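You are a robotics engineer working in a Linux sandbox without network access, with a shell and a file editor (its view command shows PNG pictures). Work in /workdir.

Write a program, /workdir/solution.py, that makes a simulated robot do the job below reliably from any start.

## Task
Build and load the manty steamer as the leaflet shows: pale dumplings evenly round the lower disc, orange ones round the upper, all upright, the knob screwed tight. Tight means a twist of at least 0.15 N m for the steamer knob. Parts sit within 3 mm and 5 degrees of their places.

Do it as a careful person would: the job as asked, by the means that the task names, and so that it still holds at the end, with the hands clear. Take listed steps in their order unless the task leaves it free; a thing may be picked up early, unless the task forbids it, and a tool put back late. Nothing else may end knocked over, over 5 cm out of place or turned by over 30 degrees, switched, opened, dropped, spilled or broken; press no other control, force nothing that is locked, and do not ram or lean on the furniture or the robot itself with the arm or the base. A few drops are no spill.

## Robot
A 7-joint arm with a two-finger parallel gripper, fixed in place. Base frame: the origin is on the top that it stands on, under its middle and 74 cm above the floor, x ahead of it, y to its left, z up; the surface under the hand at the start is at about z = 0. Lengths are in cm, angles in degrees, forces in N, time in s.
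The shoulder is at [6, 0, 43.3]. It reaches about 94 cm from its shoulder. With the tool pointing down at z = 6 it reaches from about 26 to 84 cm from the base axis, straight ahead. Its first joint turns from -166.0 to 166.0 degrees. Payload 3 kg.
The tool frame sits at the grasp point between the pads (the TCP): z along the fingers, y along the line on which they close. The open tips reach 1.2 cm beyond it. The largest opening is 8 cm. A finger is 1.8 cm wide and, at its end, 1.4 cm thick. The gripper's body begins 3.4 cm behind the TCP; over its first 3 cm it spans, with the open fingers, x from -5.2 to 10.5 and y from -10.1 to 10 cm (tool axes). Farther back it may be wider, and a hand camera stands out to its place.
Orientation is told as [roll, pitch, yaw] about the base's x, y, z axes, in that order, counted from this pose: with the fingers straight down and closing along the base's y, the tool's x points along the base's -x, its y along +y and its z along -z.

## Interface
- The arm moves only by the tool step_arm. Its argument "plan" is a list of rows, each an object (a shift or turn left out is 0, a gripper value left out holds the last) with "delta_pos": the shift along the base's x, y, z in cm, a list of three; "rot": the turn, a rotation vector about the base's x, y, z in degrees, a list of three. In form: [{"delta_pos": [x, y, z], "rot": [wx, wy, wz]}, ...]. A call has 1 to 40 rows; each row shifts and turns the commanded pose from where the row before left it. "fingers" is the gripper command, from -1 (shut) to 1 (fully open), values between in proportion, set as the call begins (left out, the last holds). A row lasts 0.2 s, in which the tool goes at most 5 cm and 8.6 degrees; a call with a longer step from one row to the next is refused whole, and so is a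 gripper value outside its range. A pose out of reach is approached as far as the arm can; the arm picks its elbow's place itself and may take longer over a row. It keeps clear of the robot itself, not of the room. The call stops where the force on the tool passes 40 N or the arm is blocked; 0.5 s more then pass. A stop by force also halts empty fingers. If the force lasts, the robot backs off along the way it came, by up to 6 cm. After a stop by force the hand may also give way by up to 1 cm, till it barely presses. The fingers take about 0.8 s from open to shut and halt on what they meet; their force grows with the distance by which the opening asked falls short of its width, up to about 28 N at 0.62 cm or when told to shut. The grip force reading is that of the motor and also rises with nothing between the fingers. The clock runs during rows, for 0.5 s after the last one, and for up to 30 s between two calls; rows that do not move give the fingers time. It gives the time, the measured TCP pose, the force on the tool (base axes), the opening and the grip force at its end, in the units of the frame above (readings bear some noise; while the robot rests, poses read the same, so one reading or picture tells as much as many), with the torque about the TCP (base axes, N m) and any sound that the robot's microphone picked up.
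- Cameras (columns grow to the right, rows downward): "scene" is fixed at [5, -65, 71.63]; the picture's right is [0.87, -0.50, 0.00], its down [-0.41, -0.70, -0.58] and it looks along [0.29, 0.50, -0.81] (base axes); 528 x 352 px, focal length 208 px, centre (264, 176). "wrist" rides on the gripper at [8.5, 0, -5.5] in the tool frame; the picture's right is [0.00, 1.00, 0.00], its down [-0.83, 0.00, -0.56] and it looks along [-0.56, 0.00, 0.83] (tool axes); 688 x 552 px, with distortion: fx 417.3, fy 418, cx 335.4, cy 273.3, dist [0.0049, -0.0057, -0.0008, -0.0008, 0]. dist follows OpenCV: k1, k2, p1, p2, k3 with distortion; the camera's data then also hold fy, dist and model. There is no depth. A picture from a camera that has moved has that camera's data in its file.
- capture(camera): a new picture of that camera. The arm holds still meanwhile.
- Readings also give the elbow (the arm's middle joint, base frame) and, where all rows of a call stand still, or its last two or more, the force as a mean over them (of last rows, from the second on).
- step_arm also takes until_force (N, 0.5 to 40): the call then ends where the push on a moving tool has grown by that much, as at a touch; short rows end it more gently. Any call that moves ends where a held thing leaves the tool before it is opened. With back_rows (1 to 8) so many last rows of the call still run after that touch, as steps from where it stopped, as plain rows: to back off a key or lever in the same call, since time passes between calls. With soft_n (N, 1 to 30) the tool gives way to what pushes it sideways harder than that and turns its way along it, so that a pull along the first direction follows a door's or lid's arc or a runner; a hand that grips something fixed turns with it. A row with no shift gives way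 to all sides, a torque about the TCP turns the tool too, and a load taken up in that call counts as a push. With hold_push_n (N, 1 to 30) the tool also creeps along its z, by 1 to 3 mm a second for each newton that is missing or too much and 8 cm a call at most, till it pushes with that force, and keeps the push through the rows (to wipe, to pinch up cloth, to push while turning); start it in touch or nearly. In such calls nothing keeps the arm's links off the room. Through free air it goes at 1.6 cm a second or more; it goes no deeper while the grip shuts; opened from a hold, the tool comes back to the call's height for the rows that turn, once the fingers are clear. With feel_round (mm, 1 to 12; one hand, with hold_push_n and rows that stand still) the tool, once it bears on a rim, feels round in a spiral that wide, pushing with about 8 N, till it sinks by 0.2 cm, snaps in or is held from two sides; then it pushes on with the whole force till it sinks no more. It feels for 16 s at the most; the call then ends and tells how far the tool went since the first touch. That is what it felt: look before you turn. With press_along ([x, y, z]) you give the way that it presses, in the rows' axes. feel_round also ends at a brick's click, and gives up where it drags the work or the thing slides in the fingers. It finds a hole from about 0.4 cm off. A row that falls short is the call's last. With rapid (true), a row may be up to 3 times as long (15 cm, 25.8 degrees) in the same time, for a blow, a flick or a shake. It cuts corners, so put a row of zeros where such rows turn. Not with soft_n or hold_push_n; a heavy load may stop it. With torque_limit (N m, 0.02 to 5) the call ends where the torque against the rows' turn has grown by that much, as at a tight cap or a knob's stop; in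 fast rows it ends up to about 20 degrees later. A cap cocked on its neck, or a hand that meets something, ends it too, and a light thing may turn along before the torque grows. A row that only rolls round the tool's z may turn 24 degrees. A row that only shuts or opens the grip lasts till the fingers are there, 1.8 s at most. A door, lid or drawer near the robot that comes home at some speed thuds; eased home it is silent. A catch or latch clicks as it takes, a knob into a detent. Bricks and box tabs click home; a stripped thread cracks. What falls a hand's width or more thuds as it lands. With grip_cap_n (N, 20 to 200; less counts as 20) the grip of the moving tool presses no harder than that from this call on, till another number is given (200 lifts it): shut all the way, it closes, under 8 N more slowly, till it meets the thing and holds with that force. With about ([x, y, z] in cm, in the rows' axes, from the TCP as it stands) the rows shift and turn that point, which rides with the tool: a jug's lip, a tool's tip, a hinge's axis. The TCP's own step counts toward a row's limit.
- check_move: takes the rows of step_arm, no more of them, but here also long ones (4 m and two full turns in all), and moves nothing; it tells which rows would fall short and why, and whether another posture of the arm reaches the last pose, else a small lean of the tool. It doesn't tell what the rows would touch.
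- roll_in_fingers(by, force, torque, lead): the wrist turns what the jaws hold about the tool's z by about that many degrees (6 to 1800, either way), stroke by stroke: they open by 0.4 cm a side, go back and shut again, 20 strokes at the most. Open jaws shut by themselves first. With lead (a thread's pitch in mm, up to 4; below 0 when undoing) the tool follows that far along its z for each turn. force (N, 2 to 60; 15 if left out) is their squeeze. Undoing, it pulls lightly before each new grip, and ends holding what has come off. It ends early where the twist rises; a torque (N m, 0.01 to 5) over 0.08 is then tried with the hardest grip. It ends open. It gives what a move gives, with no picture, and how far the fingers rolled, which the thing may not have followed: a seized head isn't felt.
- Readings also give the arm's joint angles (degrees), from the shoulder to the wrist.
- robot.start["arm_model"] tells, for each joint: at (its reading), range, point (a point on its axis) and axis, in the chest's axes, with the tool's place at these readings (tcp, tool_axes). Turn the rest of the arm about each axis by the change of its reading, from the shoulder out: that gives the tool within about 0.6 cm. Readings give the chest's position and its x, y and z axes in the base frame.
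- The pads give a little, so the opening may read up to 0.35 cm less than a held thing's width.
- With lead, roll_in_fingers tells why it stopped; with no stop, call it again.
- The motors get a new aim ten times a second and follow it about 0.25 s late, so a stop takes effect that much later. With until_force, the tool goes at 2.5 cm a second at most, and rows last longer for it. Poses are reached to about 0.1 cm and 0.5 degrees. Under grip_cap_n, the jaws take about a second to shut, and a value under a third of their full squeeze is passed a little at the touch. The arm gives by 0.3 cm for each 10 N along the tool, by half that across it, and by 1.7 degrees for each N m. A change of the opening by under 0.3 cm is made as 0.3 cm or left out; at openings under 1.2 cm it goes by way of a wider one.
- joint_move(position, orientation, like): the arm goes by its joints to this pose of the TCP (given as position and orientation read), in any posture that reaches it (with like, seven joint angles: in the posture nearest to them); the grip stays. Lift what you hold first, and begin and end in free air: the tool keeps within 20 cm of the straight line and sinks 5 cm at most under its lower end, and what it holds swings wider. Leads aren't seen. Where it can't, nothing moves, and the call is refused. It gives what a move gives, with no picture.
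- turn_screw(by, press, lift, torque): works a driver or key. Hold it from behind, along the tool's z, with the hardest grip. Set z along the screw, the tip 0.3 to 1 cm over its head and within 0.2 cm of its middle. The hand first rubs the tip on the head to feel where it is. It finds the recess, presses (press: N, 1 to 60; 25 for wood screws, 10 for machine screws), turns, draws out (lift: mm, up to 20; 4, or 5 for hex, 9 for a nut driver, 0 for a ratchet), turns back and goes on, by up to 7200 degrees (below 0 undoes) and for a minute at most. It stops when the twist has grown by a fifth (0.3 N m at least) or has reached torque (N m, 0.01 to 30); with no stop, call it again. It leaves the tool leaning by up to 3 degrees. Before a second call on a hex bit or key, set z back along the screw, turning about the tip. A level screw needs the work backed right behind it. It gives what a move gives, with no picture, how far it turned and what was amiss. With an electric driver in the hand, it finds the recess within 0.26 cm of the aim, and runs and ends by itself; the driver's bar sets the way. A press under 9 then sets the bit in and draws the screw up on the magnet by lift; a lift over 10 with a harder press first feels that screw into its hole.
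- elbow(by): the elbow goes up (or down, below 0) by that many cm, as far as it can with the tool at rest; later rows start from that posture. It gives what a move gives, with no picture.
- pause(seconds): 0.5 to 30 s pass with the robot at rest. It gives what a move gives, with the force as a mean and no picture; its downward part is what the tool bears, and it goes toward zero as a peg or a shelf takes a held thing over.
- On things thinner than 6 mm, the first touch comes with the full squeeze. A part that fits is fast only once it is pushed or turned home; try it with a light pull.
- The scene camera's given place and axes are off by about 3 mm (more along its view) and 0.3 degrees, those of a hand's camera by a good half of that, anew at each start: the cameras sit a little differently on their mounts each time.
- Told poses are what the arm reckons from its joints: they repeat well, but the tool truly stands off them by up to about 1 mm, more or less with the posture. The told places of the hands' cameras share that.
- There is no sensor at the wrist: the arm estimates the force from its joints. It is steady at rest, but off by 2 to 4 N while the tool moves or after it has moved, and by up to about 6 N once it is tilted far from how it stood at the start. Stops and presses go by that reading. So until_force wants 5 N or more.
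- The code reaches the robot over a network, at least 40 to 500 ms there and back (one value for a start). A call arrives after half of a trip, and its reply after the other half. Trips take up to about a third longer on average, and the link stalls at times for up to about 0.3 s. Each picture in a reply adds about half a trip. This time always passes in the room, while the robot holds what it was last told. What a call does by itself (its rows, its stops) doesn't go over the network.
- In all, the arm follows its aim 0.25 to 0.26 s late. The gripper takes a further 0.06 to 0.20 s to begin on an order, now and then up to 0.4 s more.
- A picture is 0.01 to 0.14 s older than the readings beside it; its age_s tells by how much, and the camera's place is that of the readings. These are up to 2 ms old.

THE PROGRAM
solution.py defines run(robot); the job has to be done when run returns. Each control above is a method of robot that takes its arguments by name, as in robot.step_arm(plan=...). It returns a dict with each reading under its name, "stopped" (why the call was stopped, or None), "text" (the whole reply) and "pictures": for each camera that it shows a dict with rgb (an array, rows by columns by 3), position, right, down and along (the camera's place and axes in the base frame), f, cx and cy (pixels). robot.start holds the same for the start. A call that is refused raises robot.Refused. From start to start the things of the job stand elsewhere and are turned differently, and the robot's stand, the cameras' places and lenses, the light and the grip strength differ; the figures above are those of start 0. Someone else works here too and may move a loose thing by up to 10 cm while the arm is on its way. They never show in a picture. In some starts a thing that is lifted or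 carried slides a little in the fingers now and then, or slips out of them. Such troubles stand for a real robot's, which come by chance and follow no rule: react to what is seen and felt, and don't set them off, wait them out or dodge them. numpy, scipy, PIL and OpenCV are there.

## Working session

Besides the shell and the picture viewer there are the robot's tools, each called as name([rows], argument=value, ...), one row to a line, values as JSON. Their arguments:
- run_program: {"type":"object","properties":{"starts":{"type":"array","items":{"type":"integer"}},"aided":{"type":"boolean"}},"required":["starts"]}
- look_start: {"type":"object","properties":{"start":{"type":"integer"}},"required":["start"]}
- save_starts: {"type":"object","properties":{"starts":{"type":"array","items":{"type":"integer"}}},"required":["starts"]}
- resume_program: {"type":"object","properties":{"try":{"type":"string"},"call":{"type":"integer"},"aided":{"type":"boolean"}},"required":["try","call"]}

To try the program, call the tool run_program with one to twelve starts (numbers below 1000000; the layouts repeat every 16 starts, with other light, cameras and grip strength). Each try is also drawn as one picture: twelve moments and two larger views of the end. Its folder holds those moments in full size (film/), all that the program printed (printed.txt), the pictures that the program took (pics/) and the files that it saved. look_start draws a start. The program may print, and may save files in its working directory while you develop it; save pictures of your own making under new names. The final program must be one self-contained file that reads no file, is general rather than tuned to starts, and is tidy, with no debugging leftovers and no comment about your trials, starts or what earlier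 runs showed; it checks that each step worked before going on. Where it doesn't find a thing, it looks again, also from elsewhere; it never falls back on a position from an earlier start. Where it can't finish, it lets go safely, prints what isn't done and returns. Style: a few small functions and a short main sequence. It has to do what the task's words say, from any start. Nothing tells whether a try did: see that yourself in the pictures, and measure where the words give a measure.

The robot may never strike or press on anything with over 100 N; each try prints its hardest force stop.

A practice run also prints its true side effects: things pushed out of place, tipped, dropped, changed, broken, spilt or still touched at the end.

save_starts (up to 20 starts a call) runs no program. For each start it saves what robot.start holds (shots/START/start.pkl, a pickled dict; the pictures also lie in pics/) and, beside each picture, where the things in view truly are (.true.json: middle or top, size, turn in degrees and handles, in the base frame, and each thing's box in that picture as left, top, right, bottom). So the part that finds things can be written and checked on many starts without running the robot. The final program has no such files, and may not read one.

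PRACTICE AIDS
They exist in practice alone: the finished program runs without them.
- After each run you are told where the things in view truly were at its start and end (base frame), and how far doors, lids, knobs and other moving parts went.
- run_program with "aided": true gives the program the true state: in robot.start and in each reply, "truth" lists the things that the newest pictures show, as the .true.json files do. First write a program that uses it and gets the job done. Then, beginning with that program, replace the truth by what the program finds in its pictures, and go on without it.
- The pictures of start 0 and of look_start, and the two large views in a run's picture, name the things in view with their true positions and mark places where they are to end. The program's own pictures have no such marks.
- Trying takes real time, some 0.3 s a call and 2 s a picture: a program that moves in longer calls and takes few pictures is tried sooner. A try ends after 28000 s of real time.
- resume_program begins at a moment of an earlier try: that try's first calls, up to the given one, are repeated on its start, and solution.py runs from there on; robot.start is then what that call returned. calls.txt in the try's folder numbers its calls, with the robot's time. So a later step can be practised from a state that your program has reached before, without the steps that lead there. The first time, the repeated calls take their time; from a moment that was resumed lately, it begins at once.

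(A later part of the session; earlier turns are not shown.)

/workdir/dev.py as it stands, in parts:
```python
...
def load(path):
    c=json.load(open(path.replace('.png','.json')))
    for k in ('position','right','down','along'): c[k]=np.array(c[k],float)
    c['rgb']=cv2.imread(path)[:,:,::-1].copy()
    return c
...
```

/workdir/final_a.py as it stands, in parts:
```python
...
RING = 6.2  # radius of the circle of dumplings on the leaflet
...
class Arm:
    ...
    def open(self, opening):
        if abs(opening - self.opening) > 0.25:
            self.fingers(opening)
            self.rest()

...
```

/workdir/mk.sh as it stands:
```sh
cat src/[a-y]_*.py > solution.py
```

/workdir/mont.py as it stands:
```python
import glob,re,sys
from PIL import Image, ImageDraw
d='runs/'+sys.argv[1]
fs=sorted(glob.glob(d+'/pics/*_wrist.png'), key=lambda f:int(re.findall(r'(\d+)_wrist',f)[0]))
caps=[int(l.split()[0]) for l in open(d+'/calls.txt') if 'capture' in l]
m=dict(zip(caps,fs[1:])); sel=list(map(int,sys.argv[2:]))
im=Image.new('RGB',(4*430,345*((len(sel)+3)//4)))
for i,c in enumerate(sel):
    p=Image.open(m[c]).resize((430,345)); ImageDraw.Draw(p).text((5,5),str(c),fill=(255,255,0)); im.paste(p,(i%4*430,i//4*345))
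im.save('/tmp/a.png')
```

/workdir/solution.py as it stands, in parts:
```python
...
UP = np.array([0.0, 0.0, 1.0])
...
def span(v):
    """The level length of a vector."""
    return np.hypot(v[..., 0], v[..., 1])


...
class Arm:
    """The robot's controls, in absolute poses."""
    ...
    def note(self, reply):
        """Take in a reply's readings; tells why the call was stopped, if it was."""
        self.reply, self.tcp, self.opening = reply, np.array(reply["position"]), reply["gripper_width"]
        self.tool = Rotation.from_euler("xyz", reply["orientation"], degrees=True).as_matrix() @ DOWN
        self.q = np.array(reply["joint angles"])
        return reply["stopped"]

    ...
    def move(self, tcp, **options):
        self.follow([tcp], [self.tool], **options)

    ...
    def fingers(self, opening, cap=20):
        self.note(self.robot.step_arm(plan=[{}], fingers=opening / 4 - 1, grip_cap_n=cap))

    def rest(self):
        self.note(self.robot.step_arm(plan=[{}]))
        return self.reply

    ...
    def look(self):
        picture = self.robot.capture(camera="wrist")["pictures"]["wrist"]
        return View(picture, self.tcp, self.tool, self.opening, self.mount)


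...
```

```bash
cd /workdir && ls runs | tr '\n' ' ' | cut -c1-3000; echo; ls runs/053_start996 runs/001*; grep -rIl -i "dent" runs --include=*.txt --include=*.json | head; cat exp2.py exp7.py | head -120
```

```text
002_start6 003_start6 004_start2 005_start2 006_start2 007_start0 007_start1 007_start10 007_start2 007_start3 007_start7 008_start6 009_start6 010_start6 011_start7 012_start7 013_start2 013_start6 014_start6 015_start6 016_start6 017_start6 018_start14 018_start6 019_start6 020_start6 021_start6 022_start10 022_start13 022_start2 022_start7 023_start13 023_start2 023_start6 023_start7 024_start2 024_start6 025_start10 025_start2 025_start7 026_start10 026_start2 027_start10 027_start13 027_start2 027_start7 028_start10 029_start10 030_start2 031_start10 032_start2 033_start10 034_start2 035_start10 036_start0 036_start1 036_start3 036_start4 036_start5 036_start6 036_start8 036_start9 037_start4 037_start5 037_start7 038_start17 038_start26 038_start27 038_start28 038_start30 038_start31 039_start27 040_start27 041_start0 042_start11 042_start12 042_start15 042_start16 042_start18 042_start19 042_start20 042_start21 042_start22 042_start23 042_start24 042_start27 043_start11 043_start12 043_start18 043_start25 043_start29 043_start32 043_start33 043_start34 043_start35 043_start39 043_start42 043_start45 044_start12 045_start1 045_start12 045_start3 045_start6 046_start1 046_start12 046_start13 046_start3 046_start6 046_start8 047_start1 047_start12 047_start3 047_start36 047_start37 047_start38 047_start40 047_start41 047_start43 047_start44 047_start46 047_start47 048_start0 048_start10 048_start11 048_start15 048_start3 048_start46 048_start6 048_start7 049_start0 049_start10 049_start13 049_start14 049_start2 049_start4 049_start46 049_start5 049_start6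 049_start7 049_start8 049_start9 050_start9 051_start9 052_start105 052_start1109 052_start1222 052_start1336 052_start218 052_start327 052_start430 052_start544 052_start657 052_start770 052_start883 052_start996 053_start218 053_start430 053_start544 053_start657 053_start770 053_start883 053_start996 

runs/053_start996:
calls.txt
film
film.png
pics
printed.txt
solution.py
views.pkl
def setup(robot):
    arm, table = Arm(robot), Table()
    views = survey(arm, table); table.map_tall_things(views); calibrate(arm, table)
    return arm, table
def _run(robot):
    arm, table = setup(robot)
    rng = np.random.default_rng(int(arm.tcp[0] * 1000) % 1000)
    def cmd(w, cap=20, plan=[{}]):
        arm.note(robot.r.step_arm(plan=plan, fingers=w / 4 - 1, grip_cap_n=cap)); return (arm.opening, arm.reply['grasp_force'])
    def by(d): return cmd(arm.opening - d)
    def rest():
        arm.note(robot.r.step_arm(plan=[{}])); return (arm.opening, arm.reply['grasp_force'])
    S = {
        'P': lambda: [cmd(5.15), by(0.2)],
        'Q': lambda: [cmd(5.15), by(0.2), rest(), by(0.2)],
        'R': lambda: [cmd(5.3), by(0.22), rest(), by(0.22)],
        'D': lambda: [cmd(5.15), cmd(4.8)],
        'S': lambda: [cmd(5.25), cmd(4.75)],
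        'T': lambda: [cmd(5.15), by(0.13)],
        'U': lambda: [cmd(5.15), by(0.27)],
    }
    for thing in table.all(PALE) + table.all(ORANGE):
        if not 24 < span(thing.at) < 80: continue
        route = plan_route(arm.model, table, thing, thing.at + [.1, 0, 0], (-20, -10, 0, 10, 20, 30, 40), 5)
        if route is None: continue
        tool = route.take
        arm.open(6.2)
        travel(arm, grip_point(thing, thing.at, tool) - HOVER * tool[:, 2], tool, route.posture)
        need = True
        for k in rng.permutation(list(S)):
            if need:
                arm.move(grip_point(thing, thing.at, tool) - HOVER * tool[:, 2], tool)
                try: locate(arm.look(), thing)
                except Setback: break
                grip = grip_point(thing, thing.at, tool)
                arm.move(grip, tool, speed=1); arm.move(grip, tool)
            r = S[k]()
            for _ in range(3):
                if r[-1][1] > 7 or r[-1][0] < 4.4: break
                r.append(rest())
            need = max(f for _, f in r) > 3.5 or min(w for w, _ in r) < 4.45
            log('TRY', k, thing.kind.name[:4], int(need), *r)
            cmd(6.2); rest()
        arm.move(arm.tcp - HOVER * tool[:, 2], tool)
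def _run(robot):
    arm, table = Arm(robot), Table()
    views = survey(arm, table); table.make_maps(views); calibrate(arm, table)
    rng = np.random.default_rng(int(arm.tcp[0] * 1000) % 1000)
    def cmd(w, cap=20):
        arm.note(robot.r.step_arm(plan=[{}], fingers=w / 4 - 1, grip_cap_n=cap)); return (arm.opening, arm.reply['grasp_force'])
    def rest():
        arm.note(robot.r.step_arm(plan=[{}])); return (arm.opening, arm.reply['grasp_force'])
    V = dict(a=(5.22, .21, 20), b=(5.22, .16, 20), c=(5.22, .21, 200), d=(5.33, .21, 20), e=(5.41, .21, 20), f=(5.33, .16, 20))
    for thing in table.all(PALE) + table.all(ORANGE):
        if not 24 < span(thing.at) < 82: continue
        route = next(plan_routes(arm.model, table, thing, thing.at + [.1, 0, 0], (-20, -10, 0, 10, 20, 30, 40), 5), None)
        if route is None: continue
        tool0 = route.tools[0]
        try:
            arm.open(6.2)
            travel(arm, hover_point(thing, thing.at, tool0), tool0, route.posture)
            need, events = True, 0
            for k in np.concatenate([rng.permutation(list(V)) for _ in range(5)]):
                if need:
                    arm.go(hover_point(thing, thing.at, tool0), tool0)
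                    locate(arm.look(), thing)
                tool = turn(rng.uniform(-8, 8) * UP) @ tool0
                grip = grip_point(thing, thing.at, tool) + rng.normal(0, .03, 3)
                arm.follow([grip], [tool], speed=1.5)
                brim, less, cap = V[k]
                r = [cmd(brim, cap)]
                for _ in range(2):
                    before = arm.opening
                    r.append(cmd(before - less, cap))
                    need = r[-1][1] > 3 or r[-1][0] < before - .42
                    if need: break
                    r.append(rest())
                    need = r[-1][1] > 3 or r[-1][0] < before - .42
                    if need: break
                r.append(cmd(6.2 if need else 5.9))
                log('TRY', k, thing.kind.name[:4], int(need), *r)
                events += need
            arm.go(hover_point(thing, thing.at, tool0), tool0)
            log('EVENTS', thing.kind.name, thing.at, events)
        except Setback as e:
            log('SETBACK', e); arm.open(6.2); arm.move(arm.tcp - 7 * arm.tool[:, 2])ls: cannot access 'runs/001*': No such file or directory
```

```bash
cd /workdir && grep -v '^$' runs/053_start996/printed.txt | grep -n -B25 -A12 "didn't come along" | cut -c1-220 | head -120; cat exp13.py exp11.py
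```

```text
58-[244/45]      holds 0.933 4.75
59-[252/45]      holds 1.15 4.75
60-[253/46]      held [0.05 0.1  0.  ] 0.403 [ 0.06 -0.06 -0.03  0.   16.  ]
61-[266/47]   seen disc 1.0 [48.02 21.68  2.22] err [ 0.02 -0.02  0.02] [  0. -30.]
62-[266/47]   seen pale dumpling 0.622 [45.29 16.26  2.55] err [-0.01 -0.04  0.05] [ 0. 13.]
63-[266/47]   seen pale dumpling 0.73 [41.95 22.58  2.55] err [-0.05 -0.02  0.05] [   0. -120.]
64-[266/47]   seen pale dumpling 0.699 [52.44 17.32  2.55] err [-0.06  0.02  0.05] [ 0. 15.]
65-[266/47] RING pale dumpling [19.87  0.12  0.07  0.02 27.71] [0.16, 0.13, 0.1]
66-[269/47] route pale dumpling [27.79  6.63  1.2 ] [47.02 27.8   2.55] t-20 h-158>-98 l8 c30 0.0
67-[274/48]   seen pale dumpling 0.86 [27.9  6.6  1.2] err [ 0.1 -0.   0. ] [  0. 145.]
68-[284/48]       > step_arm stopped in row 1: the held thing left the tool; the commanded pose is now the measured one [] [27.98, 6.6, 2.96]
69-[286/48]      jaw 5.29 (5.0, 0.3) (5.0, 0.4) (4.75, 1.7) (4.75, 0.3)
70-[293/48]      holds 1.317 4.75
71-[301/48]      holds 1.2 4.75
72-[302/49]      held [ 0.   -0.12  0.  ] 0.252 [  -0.05   -0.09   -0.07    0.   -155.  ]
73-[314/50]   seen disc 1.0 [48.03 21.66  2.21] err [ 0.03 -0.04  0.01] [  0. -30.]
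74-[314/50]   seen pale dumpling 0.788 [46.98 27.66  2.55] err [-0.02 -0.04  0.05] [   0. -155.]
75-[314/50]   seen pale dumpling 0.654 [45.3  16.24  2.55] err [-0.   -0.06  0.05] [ 0. 13.]
76-[314/50]   seen pale dumpling 0.738 [41.96 22.57  2.55] err [-0.04 -0.03  0.05] [   0. -120.]
77-[314/50]   seen pale dumpling 0.721 [52.46 17.31  2.55] err [-0.04  0.01  0.05] [ 0. 15.]
78-[314/50] RING pale dumpling [ 0.13  0.13  0.07  0.03 27.71] [0.12, 0.16, 0.13, 0.1]
79-[317/50] route pale dumpling [22.89 -0.25  1.2 ] [53.54 24.5   2.55] t37 h8>30 l8 c22 0.0
80-[322/51]   seen pale dumpling 0.786 [22.9  -0.17  1.2 ] err [-0.1   0.03  0.  ] [ 0. -5.]
81-[334/51]      jaw 5.4 (5.11, 0.1) (5.11, 0.0) (4.82, 0.3) (4.82, 0.8)
82-[341/51]      holds 0.033 4.82
83:Setback: the pale dumpling didn't come along
84:[341/51] SETBACK the pale dumpling didn't come along
85-[347/51]      holds 0.083 4.82
86-[356/52] TILTED meat dumpling [29.0, 0.5, 3.1] 180
87-[356/52]   seen disc 1.0 [48.03 21.67  2.17] err [ 0.03 -0.03 -0.03] [  0. -30.]
88-[381/64] found disc [(0.96, 79.0, 37.0, 0.0, 0.0, 0.0), (0.6, 48.7, 21.5, 0.0, 0.0, 0.0)]
89-[381/64] found knob [(0.91, 54.0, 6.0, 0.0, 0.0, 0.0)]
90-[381/64] found orange dumpling [(0.9, 74.9, 15.2, 1.2, 0.0, 0.0), (0.89, 77.0, 7.0, 1.2, 0.0, 0.0), (0.89, 77.0, 7.0, 1.2, 0.0, 0.0), (0.89, 83.3, 12.7, 1.2, 0.0, 0.0), (0.89, 68.8, 9.6, 1.2, 0.0, 0.0), (0.89, 68.8, 9
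91-[381/64] found pale dumpling [(0.84, 28.9, 1.2, 1.2, 0.0, 0.0), (0.84, 28.9, 1.2, 1.2, 0.0, 0.0), (0.84, 28.9, 1.2, 1.2, 0.0, 0.0), (0.84, 28.9, 1.2, 1.2, 0.0, 0.0), (0.84, 28.9, 1.2, 1.2, 0.0, 0.0), (0.84, 28.9, 1.1,
92-[384/65]   seen disc 1.0 [48.04 21.68  2.23] err [ 0.04 -0.02  0.03] [  0. -30.]
93-[384/65]   seen pale dumpling 0.788 [46.99 27.69  2.55] err [-0.01 -0.01  0.05] [   0. -155.]
94-[384/65]   seen pale dumpling 0.744 [41.97 22.58  2.55] err [-0.03 -0.02  0.05] [   0. -120.]
95-[384/65]   seen pale dumpling 0.737 [52.46 17.32  2.55] err [-0.04  0.02  0.05] [ 0. 15.]
96-[384/65]   seen pale dumpling 0.653 [45.31 16.25  2.55] err [ 0.01 -0.05  0.05] [ 0. 13.]

def _run(robot):
    log(list(robot.start))
    arm = Arm(robot); log(arm.model.low, arm.model.high)
    show(arm, 'start'); log(arm.tcp)
    rise(arm); show(arm, 'risen'); log(arm.tcp, arm.reply['orientation'])
    view_from_above(arm, np.array([52.7, 25.6, 0]), 18); show(arm, 'view')

def _run(robot):
    arm, table = Arm(robot), Table()
    rng = np.random.default_rng(int(abs(arm.tcp[1]) * 1000))
    def knob_truth():
        for v in DEV['views'][::-1][:12]:
            for t in v['truth']:
                if 'knob' in t['name']: return t['centre'], t['tilt']
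    drops = fails = 0
    while fails < 3:
        try:
            take_stock(arm, table)
            k = table.all(KNOB)[0]
            log('STATE', k.kind.lean, k.kind.toward, k.at, 'truth', knob_truth())
            right_knob(arm, table)
            fails = 0
            log('AFTER', k.kind.lean, k.at, 'truth', truth(KNOB, k.at))
            if drops == 5: return
            route = find_route(arm, table, [(k, p) for p in table.free_places(arm.model.shoulder)], (0,), 8.0)
            pick(arm, route); carry(arm, route)
            arm.go(route.goal + rng.uniform(8, 20) * UP, turn(rng.normal(0, 4, 3)) @ arm.tool)
            drops += 1
            log('DROP', arm.tcp)
            arm.open(8.0); arm.load = None; arm.rest()
        except (Setback, robot.Refused) as e:
            log('SETBACK', e); clear_hand(arm); fails += 1
```

```bash
cd /workdir && sed -n 315,360p runs/053_start996/calls.txt | cut -c1-260; python3 mont.py 053_start996 322 356; grep -v '^$' runs/052_start883/printed.txt | head; sed -n 285,330p runs/052_start883/calls.txt | cut -c1-200
```

```text
315 487.1 s step_arm
316 488.9 s joint_move
317 489.1 s check_move
318 490.2 s step_arm
319 491.1 s step_arm
320 491.9 s joint_move
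321 495.1 s step_arm
322 495.2 s capture
323 496.6 s step_arm
324 499.2 s step_arm
325 500.4 s step_arm
326 501.6 s step_arm
327 502.9 s step_arm
328 503.9 s step_arm
329 505.2 s step_arm
330 506.0 s step_arm
331 506.8 s step_arm
332 508.1 s step_arm
333 508.9 s step_arm
334 509.7 s step_arm
335 511.5 s step_arm
336 512.3 s step_arm
337 513.1 s step_arm
338 513.9 s step_arm
339 514.7 s step_arm
340 515.5 s step_arm
341 516.3 s step_arm
342 517.1 s step_arm
343 517.9 s step_arm
344 518.7 s step_arm
345 519.5 s step_arm
346 520.3 s step_arm
347 521.1 s step_arm
348 522.1 s step_arm
349 522.9 s step_arm
350 525.1 s step_arm
351 528.1 s step_arm
352 529.1 s step_arm
353 529.9 s step_arm
354 531.7 s joint_move
355 533.3 s step_arm
356 533.4 s capture
357 535.3 s step_arm
358 538.9 s joint_move
359 539.0 s capture
360 541.0 s joint_move
Setback: the fingers began to press
Setback: the pale dumpling didn't come along
Setback: the pale dumpling is not where it was
Setback: the pale dumpling is not where it was
Setback: the pale dumpling is not where it was
Setback: the pale dumpling is not where it was
Setback: the pale dumpling is not where it was
Setback: the pale dumpling is not where it was
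Setback: the pale dumpling is not where it was
Setback: the pale dumpling is not where it was
285 442.0 s capture
286 446.1 s step_arm
287 450.9 s joint_move
288 450.9 s check_move
289 452.6 s step_arm
290 453.3 s step_arm
291 454.1 s joint_move
292 457.3 s step_arm
293 457.3 s capture
294 458.7 s step_arm
295 461.3 s step_arm
296 462.5 s step_arm
297 463.4 s step_arm
298 464.7 s step_arm
299 465.4 s step_arm
300 466.2 s step_arm
301 467.4 s step_arm
302 468.1 s step_arm
303 468.9 s step_arm
304 471.1 s step_arm
305 471.9 s step_arm
306 472.6 s step_arm
307 473.4 s step_arm
308 474.1 s step_arm
309 474.9 s step_arm
310 475.6 s step_arm
311 476.4 s step_arm
312 477.1 s step_arm
313 477.9 s step_arm
314 478.6 s step_arm
315 479.4 s step_arm
316 480.2 s step_arm
317 481.3 s step_arm
318 482.1 s step_arm
319 484.2 s step_arm
320 487.0 s step_arm
321 488.1 s step_arm
322 488.9 s step_arm
323 493.7 s joint_move
324 495.7 s step_arm
325 495.7 s capture
326 498.0 s step_arm
327 501.4 s joint_move
328 501.5 s capture
329 503.4 s joint_move
330 503.5 s capture
```

View /workdir/runs/053_start996/film.png

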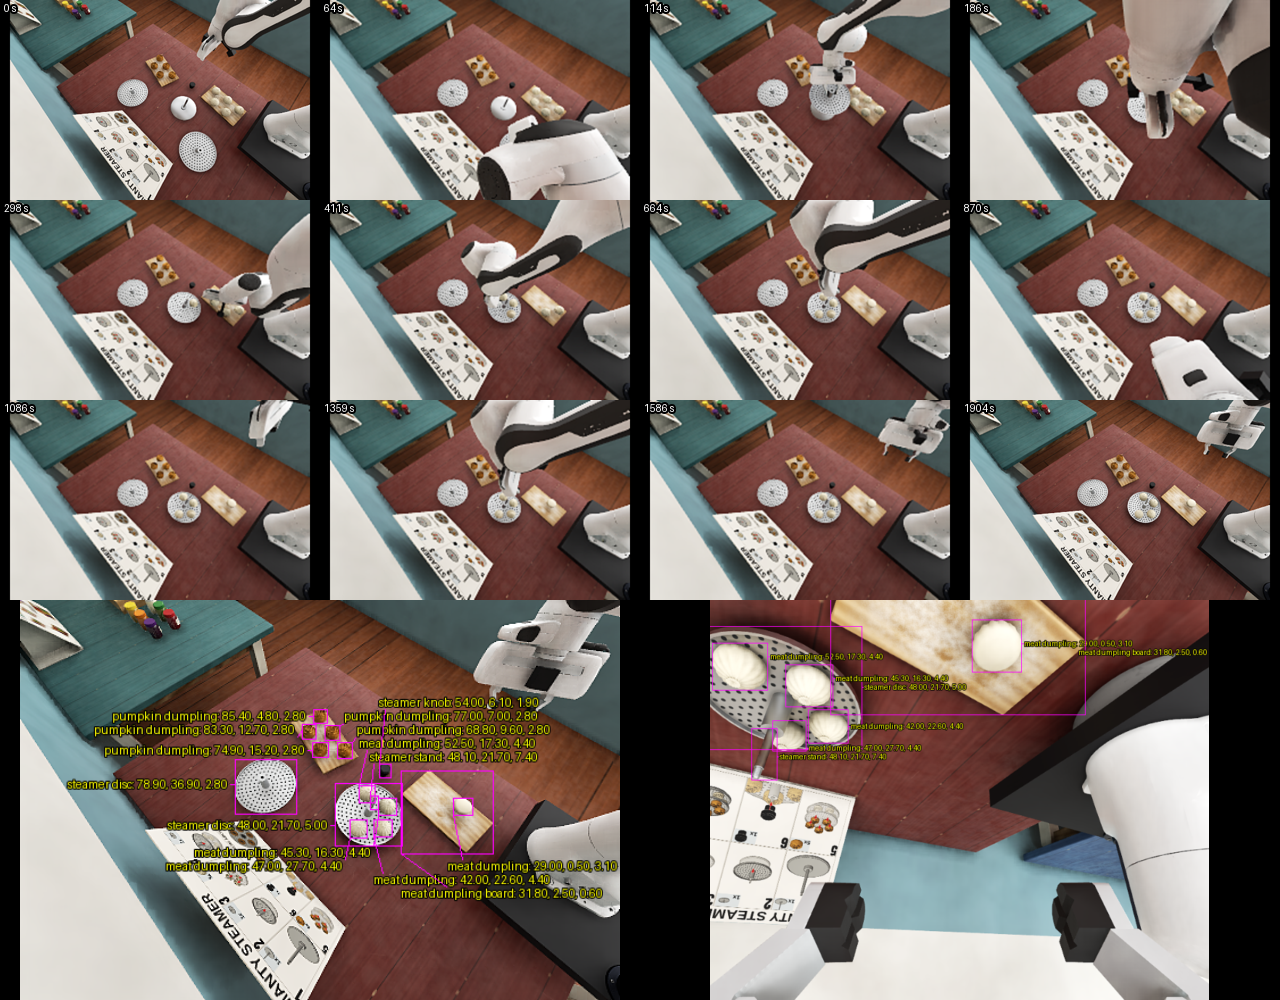

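```bash
cd /workdir && cat > exp14.py <<'EOF'

def _run(robot):
    arm = Arm(robot)
    def tell(tag):
        arm.look()
        T = [t for t in DEV['truth'] if 'meat dumpling' == t['name'] and span(np.array(t['centre']) - arm.tcp) < 12]
        log(tag, arm.tcp, arm.opening, arm.reply['grasp_force'], [(t['centre'], t['tilt']) for t in T])
    tell('now')
    for k in range(3):
        arm.rest(); tell('rest')
EOF
cat src_051/[a-z]_*.py exp14.py > solution.py
```

```text
(no output)
```

resume_program(try="053_start996", call=335, aided=true)

```text
start 996: the program ran to its end; ended at 515 s after 7 calls; force stops 0; side effects: none; picture: runs/054_start996/film.png
truly, at the start (base frame, cm): steamer stand middle [48.1, 21.7, 7.4], turned -2.0 degrees; steamer disc middle [26.6, 35.2, 2.8], turned 7.0 degrees; meat dumpling middle [23.0, -0.2, 3.1], turned -5.0 degrees; meat dumpling middle [31.5, -1.1, 3.1], turned 45.0 degrees; meat dumpling middle [40.2, -1.5, 3.1], turned 95.0 degrees; meat dumpling middle [27.8, 6.6, 3.1], turned 145.0 degrees; meat dumpling middle [36.5, 5.7, 3.1], turned -165.0 degrees; steamer disc middle [78.9, 36.9, 2.8], turned -4.0 degrees; pumpkin dumpling middle [68.8, 9.6, 2.8], turned -16.0 degrees; pumpkin dumpling middle [77.0, 7.0, 2.8], turned 34.0 degrees; pumpkin dumpling middle [85.4, 4.8, 2.8], turned 84.0 degrees; pumpkin dumpling middle [74.9, 15.2, 2.8], turned 134.0 degrees; pumpkin dumpling middle [83.3, 12.7, 2.8], turned -176.0 degrees; steamer knob middle [54.0, 6.1, 1.9], turned -30.0 degrees; meat dumpling board middle [31.8, 2.5, 0.6], turned -5.0 degrees; pumpkin dumpling board middle [78.0, 10.4, 0.6], turned -16.0 degrees
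truly, at the end (base frame, cm): steamer stand middle [48.1, 21.7, 7.4], turned -2.0 degrees; steamer disc middle [48.0, 21.7, 5.0], turned -30.0 degrees; meat dumpling middle [29.0, 0.5, 3.1], turned -159.0 degrees; meat dumpling middle [52.5, 17.3, 4.4], turned 15.0 degrees; meat dumpling middle [45.3, 16.3, 4.4], turned 13.0 degrees; meat dumpling middle [47.0, 27.7, 4.4], turned -155.0 degrees; meat dumpling middle [42.0, 22.6, 4.4], turned -120.0 degrees; steamer disc middle [78.9, 36.9, 2.8], turned -4.0 degrees; pumpkin dumpling middle [68.8, 9.6, 2.8], turned -16.0 degrees; pumpkin dumpling middle [77.0, 7.0, 2.8], turned 34.0 degrees; pumpkin dumpling middle [85.4, 4.8, 2.8], turned 84.0 degrees; pumpkin dumpling middle [74.9, 15.2, 2.8], turned 134.0 degrees; pumpkin dumpling middle [83.3, 12.7, 2.8], turned -176.0 degrees; steamer knob middle [54.0, 6.1, 1.9], turned -30.0 degrees; meat dumpling board middle [31.8, 2.5, 0.6], turned -5.0 degrees
```

```bash
cd /workdir && sh mk.sh && cmp solution.py final_a.py && echo restored; ls runs | tail -3; grep -v '^$' runs/054_start996/printed.txt | cut -c1-250; ls runs/054_start996/pics | tail
```

```text
restored
053_start883
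053_start996
054_start996
[1/1] TILTED meat dumpling [28.8, 0.5, 3.1] 175
[1/1] now [24.42 -0.01  5.99] 4.82 0.0 [([28.8, 0.5, 3.1], 175)]
[3/2] rest [24.41  0.    5.98] 4.82 0.0 [([29.0, 0.5, 3.1], 180)]
[5/3] rest [24.41  0.    5.99] 4.82 0.1 [([29.0, 0.5, 3.1], 180)]
[7/4] rest [24.41  0.    5.99] 4.82 0.0 [([29.0, 0.5, 3.1], 180)]
377_wrist.json
377_wrist.png
379_wrist.json
379_wrist.png
381_wrist.json
381_wrist.png
383_wrist.json
383_wrist.png
```

```bash
cd /workdir && cat > exp14.py <<'EOF'

def _run(robot):
    arm = Arm(robot)
    def tell(tag):
        arm.look()
        T = [t for t in DEV['truth'] if 'meat dumpling' == t['name'] and span(np.array(t['centre']) - arm.tcp) < 12]
        log(tag, arm.tcp, arm.opening, arm.reply['grasp_force'], [(t['centre'], t['tilt']) for t in T])
    tell('now')
    d = -2.5 * arm.tool[:, 2] + UP
    for k in range(8):
        arm.note(robot.step_arm(plan=[{'delta_pos': (d / 8).tolist()}])); tell('lift')
    for k in range(3):
        arm.rest(); tell('rest')
EOF
cat src_051/[a-z]_*.py exp14.py > solution.py
```

```text
(no output)
```

resume_program(try="053_start996", call=334, aided=true)

```text
start 996: the program ran to its end; ended at 521 s after 23 calls; force stops 0; side effects: mt meat is still touched; picture: runs/055_start996/film.png
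truly, at the start (base frame, cm): steamer stand middle [48.1, 21.7, 7.4], turned -2.0 degrees; steamer disc middle [26.6, 35.2, 2.8], turned 7.0 degrees; meat dumpling middle [23.0, -0.2, 3.1], turned -5.0 degrees; meat dumpling middle [31.5, -1.1, 3.1], turned 45.0 degrees; meat dumpling middle [40.2, -1.5, 3.1], turned 95.0 degrees; meat dumpling middle [27.8, 6.6, 3.1], turned 145.0 degrees; meat dumpling middle [36.5, 5.7, 3.1], turned -165.0 degrees; steamer disc middle [78.9, 36.9, 2.8], turned -4.0 degrees; pumpkin dumpling middle [68.8, 9.6, 2.8], turned -16.0 degrees; pumpkin dumpling middle [77.0, 7.0, 2.8], turned 34.0 degrees; pumpkin dumpling middle [85.4, 4.8, 2.8], turned 84.0 degrees; pumpkin dumpling middle [74.9, 15.2, 2.8], turned 134.0 degrees; pumpkin dumpling middle [83.3, 12.7, 2.8], turned -176.0 degrees; steamer knob middle [54.0, 6.1, 1.9], turned -30.0 degrees; meat dumpling board middle [31.8, 2.5, 0.6], turned -5.0 degrees; pumpkin dumpling board middle [78.0, 10.4, 0.6], turned -16.0 degrees
truly, at the end (base frame, cm): steamer stand middle [48.1, 21.7, 7.4], turned -2.0 degrees; steamer disc middle [48.0, 21.7, 5.0], turned -30.0 degrees; meat dumpling middle [25.3, 0.2, 3.6], turned -99.0 degrees; meat dumpling middle [52.5, 17.3, 4.4], turned 15.0 degrees; meat dumpling middle [45.3, 16.3, 4.4], turned 13.0 degrees; meat dumpling middle [47.0, 27.7, 4.4], turned -155.0 degrees; meat dumpling middle [42.0, 22.6, 4.4], turned -120.0 degrees; steamer disc middle [78.9, 36.9, 2.8], turned -4.0 degrees; pumpkin dumpling middle [68.8, 9.6, 2.8], turned -16.0 degrees; pumpkin dumpling middle [77.0, 7.0, 2.8], turned 34.0 degrees; pumpkin dumpling middle [85.4, 4.8, 2.8], turned 84.0 degrees; pumpkin dumpling middle [74.9, 15.2, 2.8],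 turned 134.0 degrees; pumpkin dumpling middle [83.3, 12.7, 2.8], turned -176.0 degrees; steamer knob middle [54.0, 6.1, 1.9], turned -30.0 degrees; meat dumpling board middle [31.8, 2.5, 0.6], turned -5.0 degrees
```

```bash
cd /workdir && sh mk.sh; grep -v '^$' runs/055_start996/printed.txt | cut -c1-250; ls runs/055_start996/pics | tail -30 | tr '\n' ' '
```

```text
[1/1] now [22.86 -0.16  2.95] 4.82 0.5 [([23.0, -0.1, 3.1], 0)]
[3/2] lift [23.1  -0.15  3.35] 4.82 0.7 [([23.3, -0.1, 3.3], 7)]
[5/3] TILTED meat dumpling [23.6, -0.1, 3.5] 14
[5/3] lift [23.22 -0.14  3.72] 4.82 1.0 [([23.6, -0.1, 3.5], 14)]
[7/4] lift [23.44 -0.13  4.06] 4.82 0.5 [([24.0, -0.1, 3.7], 21)]
[9/5] TILTED meat dumpling [24.3, 0.0, 3.8] 31
[9/5] lift [23.59 -0.09  4.47] 4.82 0.6 [([24.3, 0.0, 3.8], 31)]
[11/6] lift [23.82 -0.06  4.86] 4.82 0.4 [([24.6, 0.0, 3.9], 42)]
[13/7] TILTED meat dumpling [24.9, 0.0, 4.0] 52
[13/7] lift [24.03 -0.05  5.16] 4.82 0.0 [([24.9, 0.0, 4.0], 52)]
[15/8] lift [24.23 -0.05  5.61] 4.82 0.5 [([25.1, 0.0, 4.0], 67)]
[17/9] TILTED meat dumpling [25.3, 0.2, 3.6] 95
[17/9] lift [24.38  0.02  5.92] 4.82 0.2 [([25.3, 0.2, 3.6], 95)]
[19/10] rest [24.39  0.02  5.92] 4.82 0.8 [([25.3, 0.2, 3.6], 95)]
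[21/11] rest [24.39  0.02  5.92] 4.82 0.9 [([25.3, 0.2, 3.6], 95)]
[23/12] rest [24.39  0.02  5.92] 4.82 0.1 [([25.3, 0.2, 3.6], 95)]
376_wrist.json 376_wrist.png 378_wrist.json 378_wrist.png 380_wrist.json 380_wrist.png 382_wrist.json 382_wrist.png 384_wrist.json 384_wrist.png 386_wrist.json 386_wrist.png 388_wrist.json 388_wrist.png 390_wrist.json 390_wrist.png 392_wrist.json 392_wrist.png 394_wrist.json 394_wrist.png 396_wrist.json 396_wrist.png 398_wrist.json 398_wrist.png 
```

```bash
cd /workdir && cat > exp15.py <<'EOF'

def _run(robot):
    arm = Arm(robot)
    def tell(tag):
        arm.look()
        T = [t for t in DEV['truth'] if 'meat dumpling' == t['name'] and span(np.array(t['centre']) - arm.tcp) < 12]
        log(tag, arm.tcp, arm.opening, arm.reply['grasp_force'], T)
    tell('now')
    arm.fingers(0, cap=20); tell('shut20')
    for k in range(3):
        arm.rest(); log(arm.opening, arm.reply['grasp_force'])
    arm.fingers(6.2); arm.rest(); tell('open')
    arm.move(arm.tcp - 7 * arm.tool[:, 2]); tell('back')
EOF
cat src_051/[a-z]_*.py exp15.py > solution.py
```

```text
(no output)
```

resume_program(try="053_start996", call=334, aided=true)

```text
start 996: the program ran to its end; ended at 518 s after 11 calls; force stops 0; side effects: mt meat broken; picture: runs/056_start996/film.png
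truly, at the start (base frame, cm): steamer stand middle [48.1, 21.7, 7.4], turned -2.0 degrees; steamer disc middle [26.6, 35.2, 2.8], turned 7.0 degrees; meat dumpling middle [23.0, -0.2, 3.1], turned -5.0 degrees; meat dumpling middle [31.5, -1.1, 3.1], turned 45.0 degrees; meat dumpling middle [40.2, -1.5, 3.1], turned 95.0 degrees; meat dumpling middle [27.8, 6.6, 3.1], turned 145.0 degrees; meat dumpling middle [36.5, 5.7, 3.1], turned -165.0 degrees; steamer disc middle [78.9, 36.9, 2.8], turned -4.0 degrees; pumpkin dumpling middle [68.8, 9.6, 2.8], turned -16.0 degrees; pumpkin dumpling middle [77.0, 7.0, 2.8], turned 34.0 degrees; pumpkin dumpling middle [85.4, 4.8, 2.8], turned 84.0 degrees; pumpkin dumpling middle [74.9, 15.2, 2.8], turned 134.0 degrees; pumpkin dumpling middle [83.3, 12.7, 2.8], turned -176.0 degrees; steamer knob middle [54.0, 6.1, 1.9], turned -30.0 degrees; meat dumpling board middle [31.8, 2.5, 0.6], turned -5.0 degrees; pumpkin dumpling board middle [78.0, 10.4, 0.6], turned -16.0 degrees
truly, at the end (base frame, cm): steamer stand middle [48.1, 21.7, 7.4], turned -2.0 degrees; steamer disc middle [48.0, 21.7, 5.0], turned -30.0 degrees; meat dumpling middle [22.9, -0.2, 3.1], turned -8.0 degrees; meat dumpling middle [52.5, 17.3, 4.4], turned 15.0 degrees; meat dumpling middle [45.3, 16.3, 4.4], turned 13.0 degrees; meat dumpling middle [47.0, 27.7, 4.4], turned -155.0 degrees; meat dumpling middle [42.0, 22.6, 4.4], turned -120.0 degrees; steamer disc middle [78.9, 36.9, 2.8], turned -4.0 degrees; pumpkin dumpling middle [68.8, 9.6, 2.8], turned -16.0 degrees; pumpkin dumpling middle [77.0, 7.0, 2.8], turned 34.0 degrees; pumpkin dumpling middle [85.4, 4.8, 2.8], turned 84.0 degrees; pumpkin dumpling middle [74.9, 15.2, 2.8],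 turned 134.0 degrees; pumpkin dumpling middle [83.3, 12.7, 2.8], turned -176.0 degrees; steamer knob middle [54.0, 6.1, 1.9], turned -30.0 degrees; meat dumpling board middle [31.8, 2.5, 0.6], turned -5.0 degrees
```

```bash
cd /workdir && sh mk.sh; grep -v '^$' runs/056_start996/printed.txt | cut -c1-600; ls runs/056_start996/pics | tail -10 | tr '\n' ' '
```

```text
[1/1] now [22.86 -0.16  2.95] 4.82 0.5 [{'name': 'meat dumpling', 'centre': [23.0, -0.1, 3.1], 'size': [5.1, 5.1, 3.7], 'yaw': -5.0, 'tilt': 0, 'foot_top_z': [1.2, 4.9]}]
[3/2] shut20 [22.86 -0.15  2.94] 3.96 17.2 [{'name': 'meat dumpling', 'centre': [22.8, -0.1, 3.1], 'size': [5.1, 5.1, 3.7], 'yaw': -8.0, 'tilt': 0, 'foot_top_z': [1.2, 4.9]}]
[4/2] 3.2 15.8
[5/2] 2.84 18.7
[6/2] 2.48 15.9
[9/3] open [22.91 -0.21  3.03] 6.19 0.0 [{'name': 'meat dumpling', 'centre': [22.9, -0.2, 3.1], 'size': [5.1, 5.1, 3.7], 'yaw': -8.0, 'tilt': 0, 'foot_top_z': [1.2, 4.9]}]
[11/4] back [27.04  0.35  8.57] 6.19 0.0 [{'name': 'meat dumpling', 'centre': [22.9, -0.2, 3.1], 'size': [5.1, 5.1, 3.7], 'yaw': -8.0, 'tilt': 0, 'foot_top_z': [1.2, 4.9]}]
377_wrist.json 377_wrist.png 379_wrist.json 379_wrist.png 385_wrist.json 385_wrist.png 387_wrist.json 387_wrist.png 
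```

```bash
cd /workdir && cat > t60.py <<'EOF'
import glob,re,numpy as np
R=[]
for d in sorted(glob.glob('runs/0[45]*_start*')):
    n=int(d[5:8])
    if n<42 or n in (52,) or n>53: continue
    L=[l for l in open(d+'/printed.txt').read().split('\n') if l.strip()]
    route=None
    for i,l in enumerate(L):
        m=re.search(r'\] route (\w+) .* t(-?\d+)',l)
        if m: route=(m.group(1),int(m.group(2)))
        m=re.search(r'(jaw|JAW EVENT) ([\d.]+) (.*)',l)
        if not m: continue
        steps=[tuple(map(float,x.split(','))) for x in re.findall(r'\(([^)]*)\)',m.group(3))]
        ev=m.group(1)!='jaw'
        holds=[];held=None;fail=''
        for k in L[i+1:i+9]:
            if re.search(r'\] (route|RING)|jaw|JAW',k): break
            mm=re.search(r'holds ([\d.]+)',k)
            if mm: holds.append(float(mm.group(1)))
            mm=re.search(r'  held \[.*\] [\d.]+ \[(.*)\]',k)
            if mm: held=[float(x) for x in mm.group(1).split()]
            if 'SETBACK' in k: fail=k.split('SETBACK')[1]; break
        R.append(dict(d=d[5:],kind=route[0],tilt=route[1],w0=float(m.group(2)),steps=steps,ev=ev,holds=holds,held=held,fail=fail))
import pickle; pickle.dump(R,open('grips.pkl','wb'))
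print(len(R))
for kind in ('pale','orange'):
  print(kind)
  for lo,hi in ((5.1,5.26),(5.26,5.29),(5.29,5.32),(5.32,5.35),(5.35,5.38),(5.38,5.41),(5.41,5.6)):
    S=[r for r in R if lo<=r['w0']<hi and r['kind']==kind]
    G=[r for r in S if not r['ev']]
    if not S: continue
    H=np.array([r['held'] for r in G if r['held']]) if any(r['held'] for r in G) else np.zeros((1,5))
    print(' ',lo,hi,len(S),'events',sum(r['ev'] for r in S),'final',np.round(np.mean([r['steps'][-1][0] for r in G]),2),'F',np.round(np.mean([r['holds'][0] for r in G if r['holds']]),2),'fail',sum('come along' in r['fail'] or 'slipped' in r['fail'] for r in G),'tilted',(H[:,3]>2).sum(),'sag',H[:,2].mean().round(2))
for r in R:
    if not r['ev'] and ('come along' in r['fail'] or 'slipped' in r['fail'] or r['held'] and r['held'][3]>2): print(r['d'],r['kind'],r['tilt'],r['w0'],r['steps'][-1],r['holds'],r['held'],r['fail'])
EOF
python3 t60.py
```

```text
643
pale
  5.26 5.29 32 events 3 final 4.73 F 1.07 fail 0 tilted 0 sag -0.0
  5.29 5.32 150 events 12 final 4.74 F 1.01 fail 0 tilted 0 sag -0.01
  5.32 5.35 39 events 2 final 4.76 F 0.94 fail 1 tilted 0 sag -0.01
  5.35 5.38 60 events 1 final 4.8 F 0.81 fail 1 tilted 0 sag -0.01
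  5.38 5.41 19 events 2 final 4.81 F 0.68 fail 2 tilted 0 sag -0.01
  5.41 5.6 3 events 0 final 4.86 F 0.73 fail 0 tilted 0 sag -0.01
orange
  5.26 5.29 40 events 1 final 4.74 F 1.28 fail 0 tilted 0 sag -0.03
  5.29 5.32 155 events 10 final 4.75 F 1.25 fail 0 tilted 0 sag -0.06
  5.32 5.35 55 events 3 final 4.78 F 1.14 fail 2 tilted 0 sag -0.02
  5.35 5.38 60 events 1 final 4.81 F 1.09 fail 0 tilted 0 sag -0.04
  5.38 5.41 25 events 6 final 4.83 F 0.98 fail 0 tilted 0 sag -0.08
  5.41 5.6 5 events 0 final 4.86 F 1.44 fail 0 tilted 0 sag -0.1
047_start43 pale -10 5.39 (4.84, 1.0) [0.017] None  the pale dumpling didn't come along
049_start7 orange -28 5.33 (4.77, 1.2) [1.633, 0.083] None  the orange dumpling has slipped out of the fingers
053_start430 pale -20 5.33 (4.86, 0.8) [0.067] None  the pale dumpling didn't come along
053_start430 pale 51 5.36 (4.79, 0.5) [0.067] None  the pale dumpling didn't come along
053_start430 orange 10 5.33 (4.9, 1.1) [0.05] None  the orange dumpling didn't come along
053_start996 pale 37 5.4 (4.82, 0.8) [0.033] None  the pale dumpling didn't come along
```

```bash
cd /workdir && grep -l "TRY" runs/*/printed.txt | while read f; do echo $f $(grep -c TRY $f); done; cat > t61.py <<'EOF'
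import glob,re,numpy as np,collections
for d in sorted(glob.glob('runs/*_start*')):
    L=[l for l in open(d+'/printed.txt').read().split('\n') if 'TRY' in l]
    if not L: continue
    C=collections.defaultdict(list)
    for l in L:
        m=re.search(r'TRY (\S+) (\S+) (\d) ',l)
        if m: C[m.group(1)].append(int(m.group(3)))
    print(d,{k:f'{sum(v)}/{len(v)}' for k,v in sorted(C.items())})
import pickle
R=pickle.load(open('grips.pkl','rb'))
for r in R:
    if r['ev']: print(r['d'],r['kind'][:4],r['tilt'],r['w0'],r['steps'])
EOF
python3 t61.py
```

```text
runs/023_start13/printed.txt 56
runs/023_start2/printed.txt 49
runs/023_start6/printed.txt 42
runs/023_start7/printed.txt 14
runs/024_start2/printed.txt 9
runs/024_start6/printed.txt 5
runs/025_start10/printed.txt 56
runs/025_start2/printed.txt 28
runs/025_start7/printed.txt 56
runs/037_start4/printed.txt 210
runs/037_start5/printed.txt 210
runs/037_start7/printed.txt 240Traceback (most recent call last):
  File "/workdir/t61.py", line 3, in <module>
    L=[l for l in open(d+'/printed.txt').read().split('\n') if 'TRY' in l]
                  ~~~~^^^^^^^^^^^^^^^^^^
FileNotFoundError: [Errno 2] No such file or directory: 'runs/002_start6/printed.txt'
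```

```bash
cd /workdir && sed -i "s#for d in sorted(glob.glob('runs/\*_start\*')):#for d in sorted(p[:-12] for p in glob.glob('runs/*_start*/printed.txt')):#" t61.py && python3 t61.py; grep TRY runs/037_start7/printed.txt | head -24 | cut -c1-170
```

```text
runs/023_start13 {'A': '0/8', 'B': '2/8', 'C': '2/8', 'D': '1/8', 'E': '0/8', 'F': '0/8', 'G': '0/8'}
runs/023_start2 {'A': '2/7', 'B': '3/7', 'C': '3/7', 'D': '0/7', 'E': '4/7', 'F': '0/7', 'G': '1/7'}
runs/023_start6 {'A': '0/6', 'B': '3/6', 'C': '0/6', 'D': '0/6', 'E': '0/6', 'F': '0/6', 'G': '0/6'}
runs/023_start7 {'A': '0/2', 'B': '1/2', 'C': '1/2', 'D': '0/2', 'E': '0/2', 'F': '1/2', 'G': '0/2'}
runs/024_start2 {}
runs/024_start6 {}
runs/025_start10 {'D': '0/8', 'P': '0/8', 'Q': '2/8', 'R': '0/8', 'S': '0/8', 'T': '0/8', 'U': '0/8'}
runs/025_start2 {'D': '0/4', 'P': '0/4', 'Q': '0/4', 'R': '0/4', 'S': '2/4', 'T': '0/4', 'U': '1/4'}
runs/025_start7 {'D': '2/8', 'P': '0/8', 'Q': '3/8', 'R': '0/8', 'S': '2/8', 'T': '0/8', 'U': '0/8'}
runs/037_start4 {'a': '2/35', 'b': '0/35', 'c': '2/35', 'd': '1/35', 'e': '0/35', 'f': '0/35'}
runs/037_start5 {'a': '4/35', 'b': '0/35', 'c': '2/35', 'd': '4/35', 'e': '3/35', 'f': '0/35'}
runs/037_start7 {'a': '7/40', 'b': '1/40', 'c': '12/40', 'd': '9/40', 'e': '5/40', 'f': '0/40'}
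042_start16 oran 10 5.3 [(5.02, 0.3), (5.02, 0.4), (4.57, 3.2)]
042_start24 oran 10 5.38 [(5.1, 0.6), (5.1, 0.4), (4.63, 2.9)]
042_start27 oran 10 5.32 [(5.02, 0.3), (5.02, 1.2), (4.19, 8.0)]
043_start29 pale -10 5.29 [(5.0, 0.0), (5.0, 0.0), (4.54, 2.7)]
043_start35 oran 0 5.29 [(5.01, 0.4), (5.01, 1.1), (4.54, 2.8)]
043_start39 pale 0 5.29 [(5.01, 0.8), (5.01, 0.3), (4.09, 10.5)]
043_start42 pale 51 5.29 [(5.0, 0.0), (5.0, 0.0), (4.54, 2.0)]
047_start37 pale -28 5.36 [(5.08, 0.3), (5.08, 0.1), (4.28, 8.4)]
047_start38 pale -10 5.28 [(5.0, 0.1), (5.0, 0.0), (4.13, 7.9)]
047_start38 oran 30 5.28 [(5.04, 1.1), (5.04, 1.3), (4.38, 0.3)]
047_start41 oran 10 5.39 [(5.13, 0.7), (5.13, 0.3), (4.29, 8.8)]
047_start43 oran 30 5.39 [(5.12, 1.0), (5.12, 0.7), (4.12, 9.2)]
047_start43 oran 10 5.3 [(5.02, 0.7), (5.02, 0.7), (4.19, 3.1)]
047_start44 pale -10 5.3 [(4.99, 0.1), (4.99, 0.3), (4.06, 8.1)]
049_start10 pale -10 5.3 [(5.02, 0.0), (5.02, 0.5), (4.54, 3.3)]
049_start4 oran 10 5.3 [(5.02, 1.1), (5.02, 0.8), (4.16, 11.5)]
049_start7 pale -10 5.29 [(5.0, 0.1), (5.0, 0.0), (4.18, 9.3)]
049_start8 oran 10 5.34 [(5.11, 1.5), (5.11, 0.9), (4.17, 10.4)]
049_start9 oran -10 5.38 [(5.1, 0.8), (5.12, 0.8), (4.34, 8.7)]
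049_start9 oran -10 5.38 [(5.09, 0.0), (5.09, 0.1), (4.27, 7.9)]
049_start9 oran 20 5.3 [(5.06, 1.1), (5.06, 1.1), (4.29, 9.2)]
053_start430 pale -28 5.29 [(5.0, 0.1), (5.0, 0.5), (4.14, 8.6)]
053_start430 pale -20 5.29 [(5.0, 0.4), (5.0, 0.4), (4.18, 9.4)]
053_start430 oran 10 5.36 [(5.08, 0.4), (5.08, 0.2), (4.9, 0.3), (4.21, 8.4)]
053_start544 oran -10 5.34 [(5.07, 1.3), (5.07, 0.6), (4.41, 1.0)]
053_start657 pale -10 5.31 [(5.02, 0.2), (5.02, 0.4), (4.22, 9.0)]
053_start657 pale 37 5.28 [(5.02, 0.4), (5.02, 0.2), (4.16, 7.6)]
053_start657 pale 44 5.34 [(5.06, 0.9), (5.06, 0.3), (4.29, 9.4)]
053_start657 pale 44 5.34 [(5.06, 0.1), (5.06, 0.6), (4.32, 9.6)]
053_start657 pale 44 5.31 [(5.02, 1.0), (5.02, 0.2), (4.22, 9.0)]
053_start657 pale -28 5.28 [(4.99, 0.0), (4.99, 0.1), (4.19, 8.9)]
053_start657 oran 10 5.38 [(5.09, 1.0), (5.09, 0.8), (4.26, 0.5)]
053_start657 oran 20 5.31 [(5.06, 0.7), (5.06, 1.0), (4.26, 8.5)]
053_start770 pale -10 5.38 [(5.09, 0.1), (5.09, 0.0), (4.2, 8.2)]
053_start770 pale -10 5.3 [(5.02, 0.2), (5.02, 0.1), (4.56, 2.4)]
053_start770 pale -28 5.38 [(5.09, 0.3), (5.09, 0.4), (4.25, 8.4)]
053_start883 pale -28 5.3 [(5.02, 0.6), (5.0, 0.3), (4.18, 9.4)]
053_start883 oran 10 5.3 [(5.02, 0.6), (5.02, 1.1), (4.46, 15.9)]
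053_start883 oran -10 5.3 [(5.02, 0.5), (5.02, 0.4), (4.62, 3.4)]
053_start883 oran -10 5.3 [(5.02, 0.1), (5.02, 0.2), (4.4, 1.6)]
053_start883 oran 10 5.3 [(5.02, 0.9), (5.02, 0.2), (4.16, 8.0)]
[48/17] TRY c pale 0 (5.22, 0.2) (4.96, 0.8) (4.92, 0.3) (4.7, 1.2) (4.66, 2.0) (5.88, 0.0)
[49/17] TRY e pale 0 (5.37, 0.0) (5.11, 0.2) (5.11, 0.1) (4.88, 1.0) (4.88, 0.9) (5.88, 0.1)
[50/17] TRY d pale 0 (5.29, 0.0) (5.0, 0.6) (5.0, 0.8) (4.77, 1.1) (4.74, 1.0) (5.96, 0.1)
[51/17] TRY b pale 0 (5.25, 0.0) (5.25, 0.1) (5.25, 0.1) (5.25, 0.1) (5.25, 0.0) (5.96, 0.0)
[52/17] TRY a pale 0 (5.25, 0.1) (5.0, 1.0) (4.96, 0.3) (4.74, 2.2) (4.74, 2.0) (5.92, 0.1)
[53/17] TRY f pale 0 (5.33, 0.0) (5.33, 0.1) (5.33, 0.1) (5.33, 0.1) (5.33, 0.1) (5.92, 0.0)
[54/17] TRY e pale 0 (5.4, 0.1) (5.11, 0.0) (5.11, 0.0) (4.85, 0.8) (4.85, 0.7) (5.96, 0.1)
[55/17] TRY d pale 1 (5.37, 0.0) (5.07, 0.5) (5.07, 0.1) (4.25, 8.7) (6.18, 0.1)
[58/18] TRY b pale 0 (5.22, 0.0) (5.22, 0.0) (5.22, 0.1) (5.22, 0.0) (5.22, 0.1) (5.92, 0.1)
[59/18] TRY a pale 0 (5.22, 0.1) (4.96, 0.7) (4.96, 0.6) (4.77, 1.4) (4.77, 1.5) (5.88, 0.2)
[60/18] TRY c pale 0 (5.18, 0.1) (4.92, 1.1) (4.88, 0.6) (4.66, 1.7) (4.66, 1.9) (5.88, 0.1)
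[61/18] TRY f pale 0 (5.37, 0.0) (5.37, 0.0) (5.37, 0.1) (5.37, 0.0) (5.37, 0.2) (5.88, 0.0)
[62/18] TRY a pale 1 (5.25, 0.1) (5.0, 0.3) (5.0, 0.2) (4.4, 0.7) (6.22, 0.2)
[65/19] TRY e pale 0 (5.51, 0.1) (5.22, 0.1) (5.22, 0.0) (4.96, 0.2) (4.96, 0.2) (5.96, 0.0)
[66/19] TRY c pale 0 (5.25, 0.0) (4.96, 0.3) (4.96, 0.4) (4.74, 1.7) (4.74, 1.2) (5.92, 0.0)
[67/19] TRY d pale 0 (5.33, 0.2) (5.03, 0.8) (5.03, 0.5) (4.77, 1.5) (4.77, 1.2) (5.88, 0.0)
[68/19] TRY b pale 0 (5.18, 0.1) (5.18, 0.0) (5.18, 0.0) (5.18, 0.1) (5.18, 0.1) (5.88, 0.0)
[69/19] TRY f pale 0 (5.37, 0.1) (5.37, 0.1) (5.37, 0.0) (5.37, 0.1) (5.37, 0.1) (5.88, 0.2)
[70/19] TRY c pale 0 (5.18, 0.0) (4.92, 0.2) (4.88, 0.7) (4.66, 2.2) (4.66, 1.0) (5.85, 0.1)
[71/19] TRY b pale 0 (5.25, 0.0) (5.25, 0.0) (5.25, 0.1) (5.25, 0.1) (5.25, 0.1) (5.85, 0.0)
[72/19] TRY d pale 0 (5.37, 0.0) (5.07, 0.2) (5.07, 0.4) (4.81, 0.8) (4.81, 1.1) (5.88, 0.1)
[73/19] TRY a pale 0 (5.22, 0.1) (4.92, 0.4) (4.92, 0.5) (4.7, 1.7) (4.66, 1.2) (5.88, 0.0)
[74/19] TRY f pale 0 (5.29, 0.1) (5.29, 0.0) (5.29, 0.1) (5.29, 0.0) (5.29, 0.0) (5.88, 0.1)
[75/19] TRY e pale 1 (5.37, 0.1) (5.11, 0.6) (5.11, 0.1) (4.29, 9.6) (6.22, 0.0)
```

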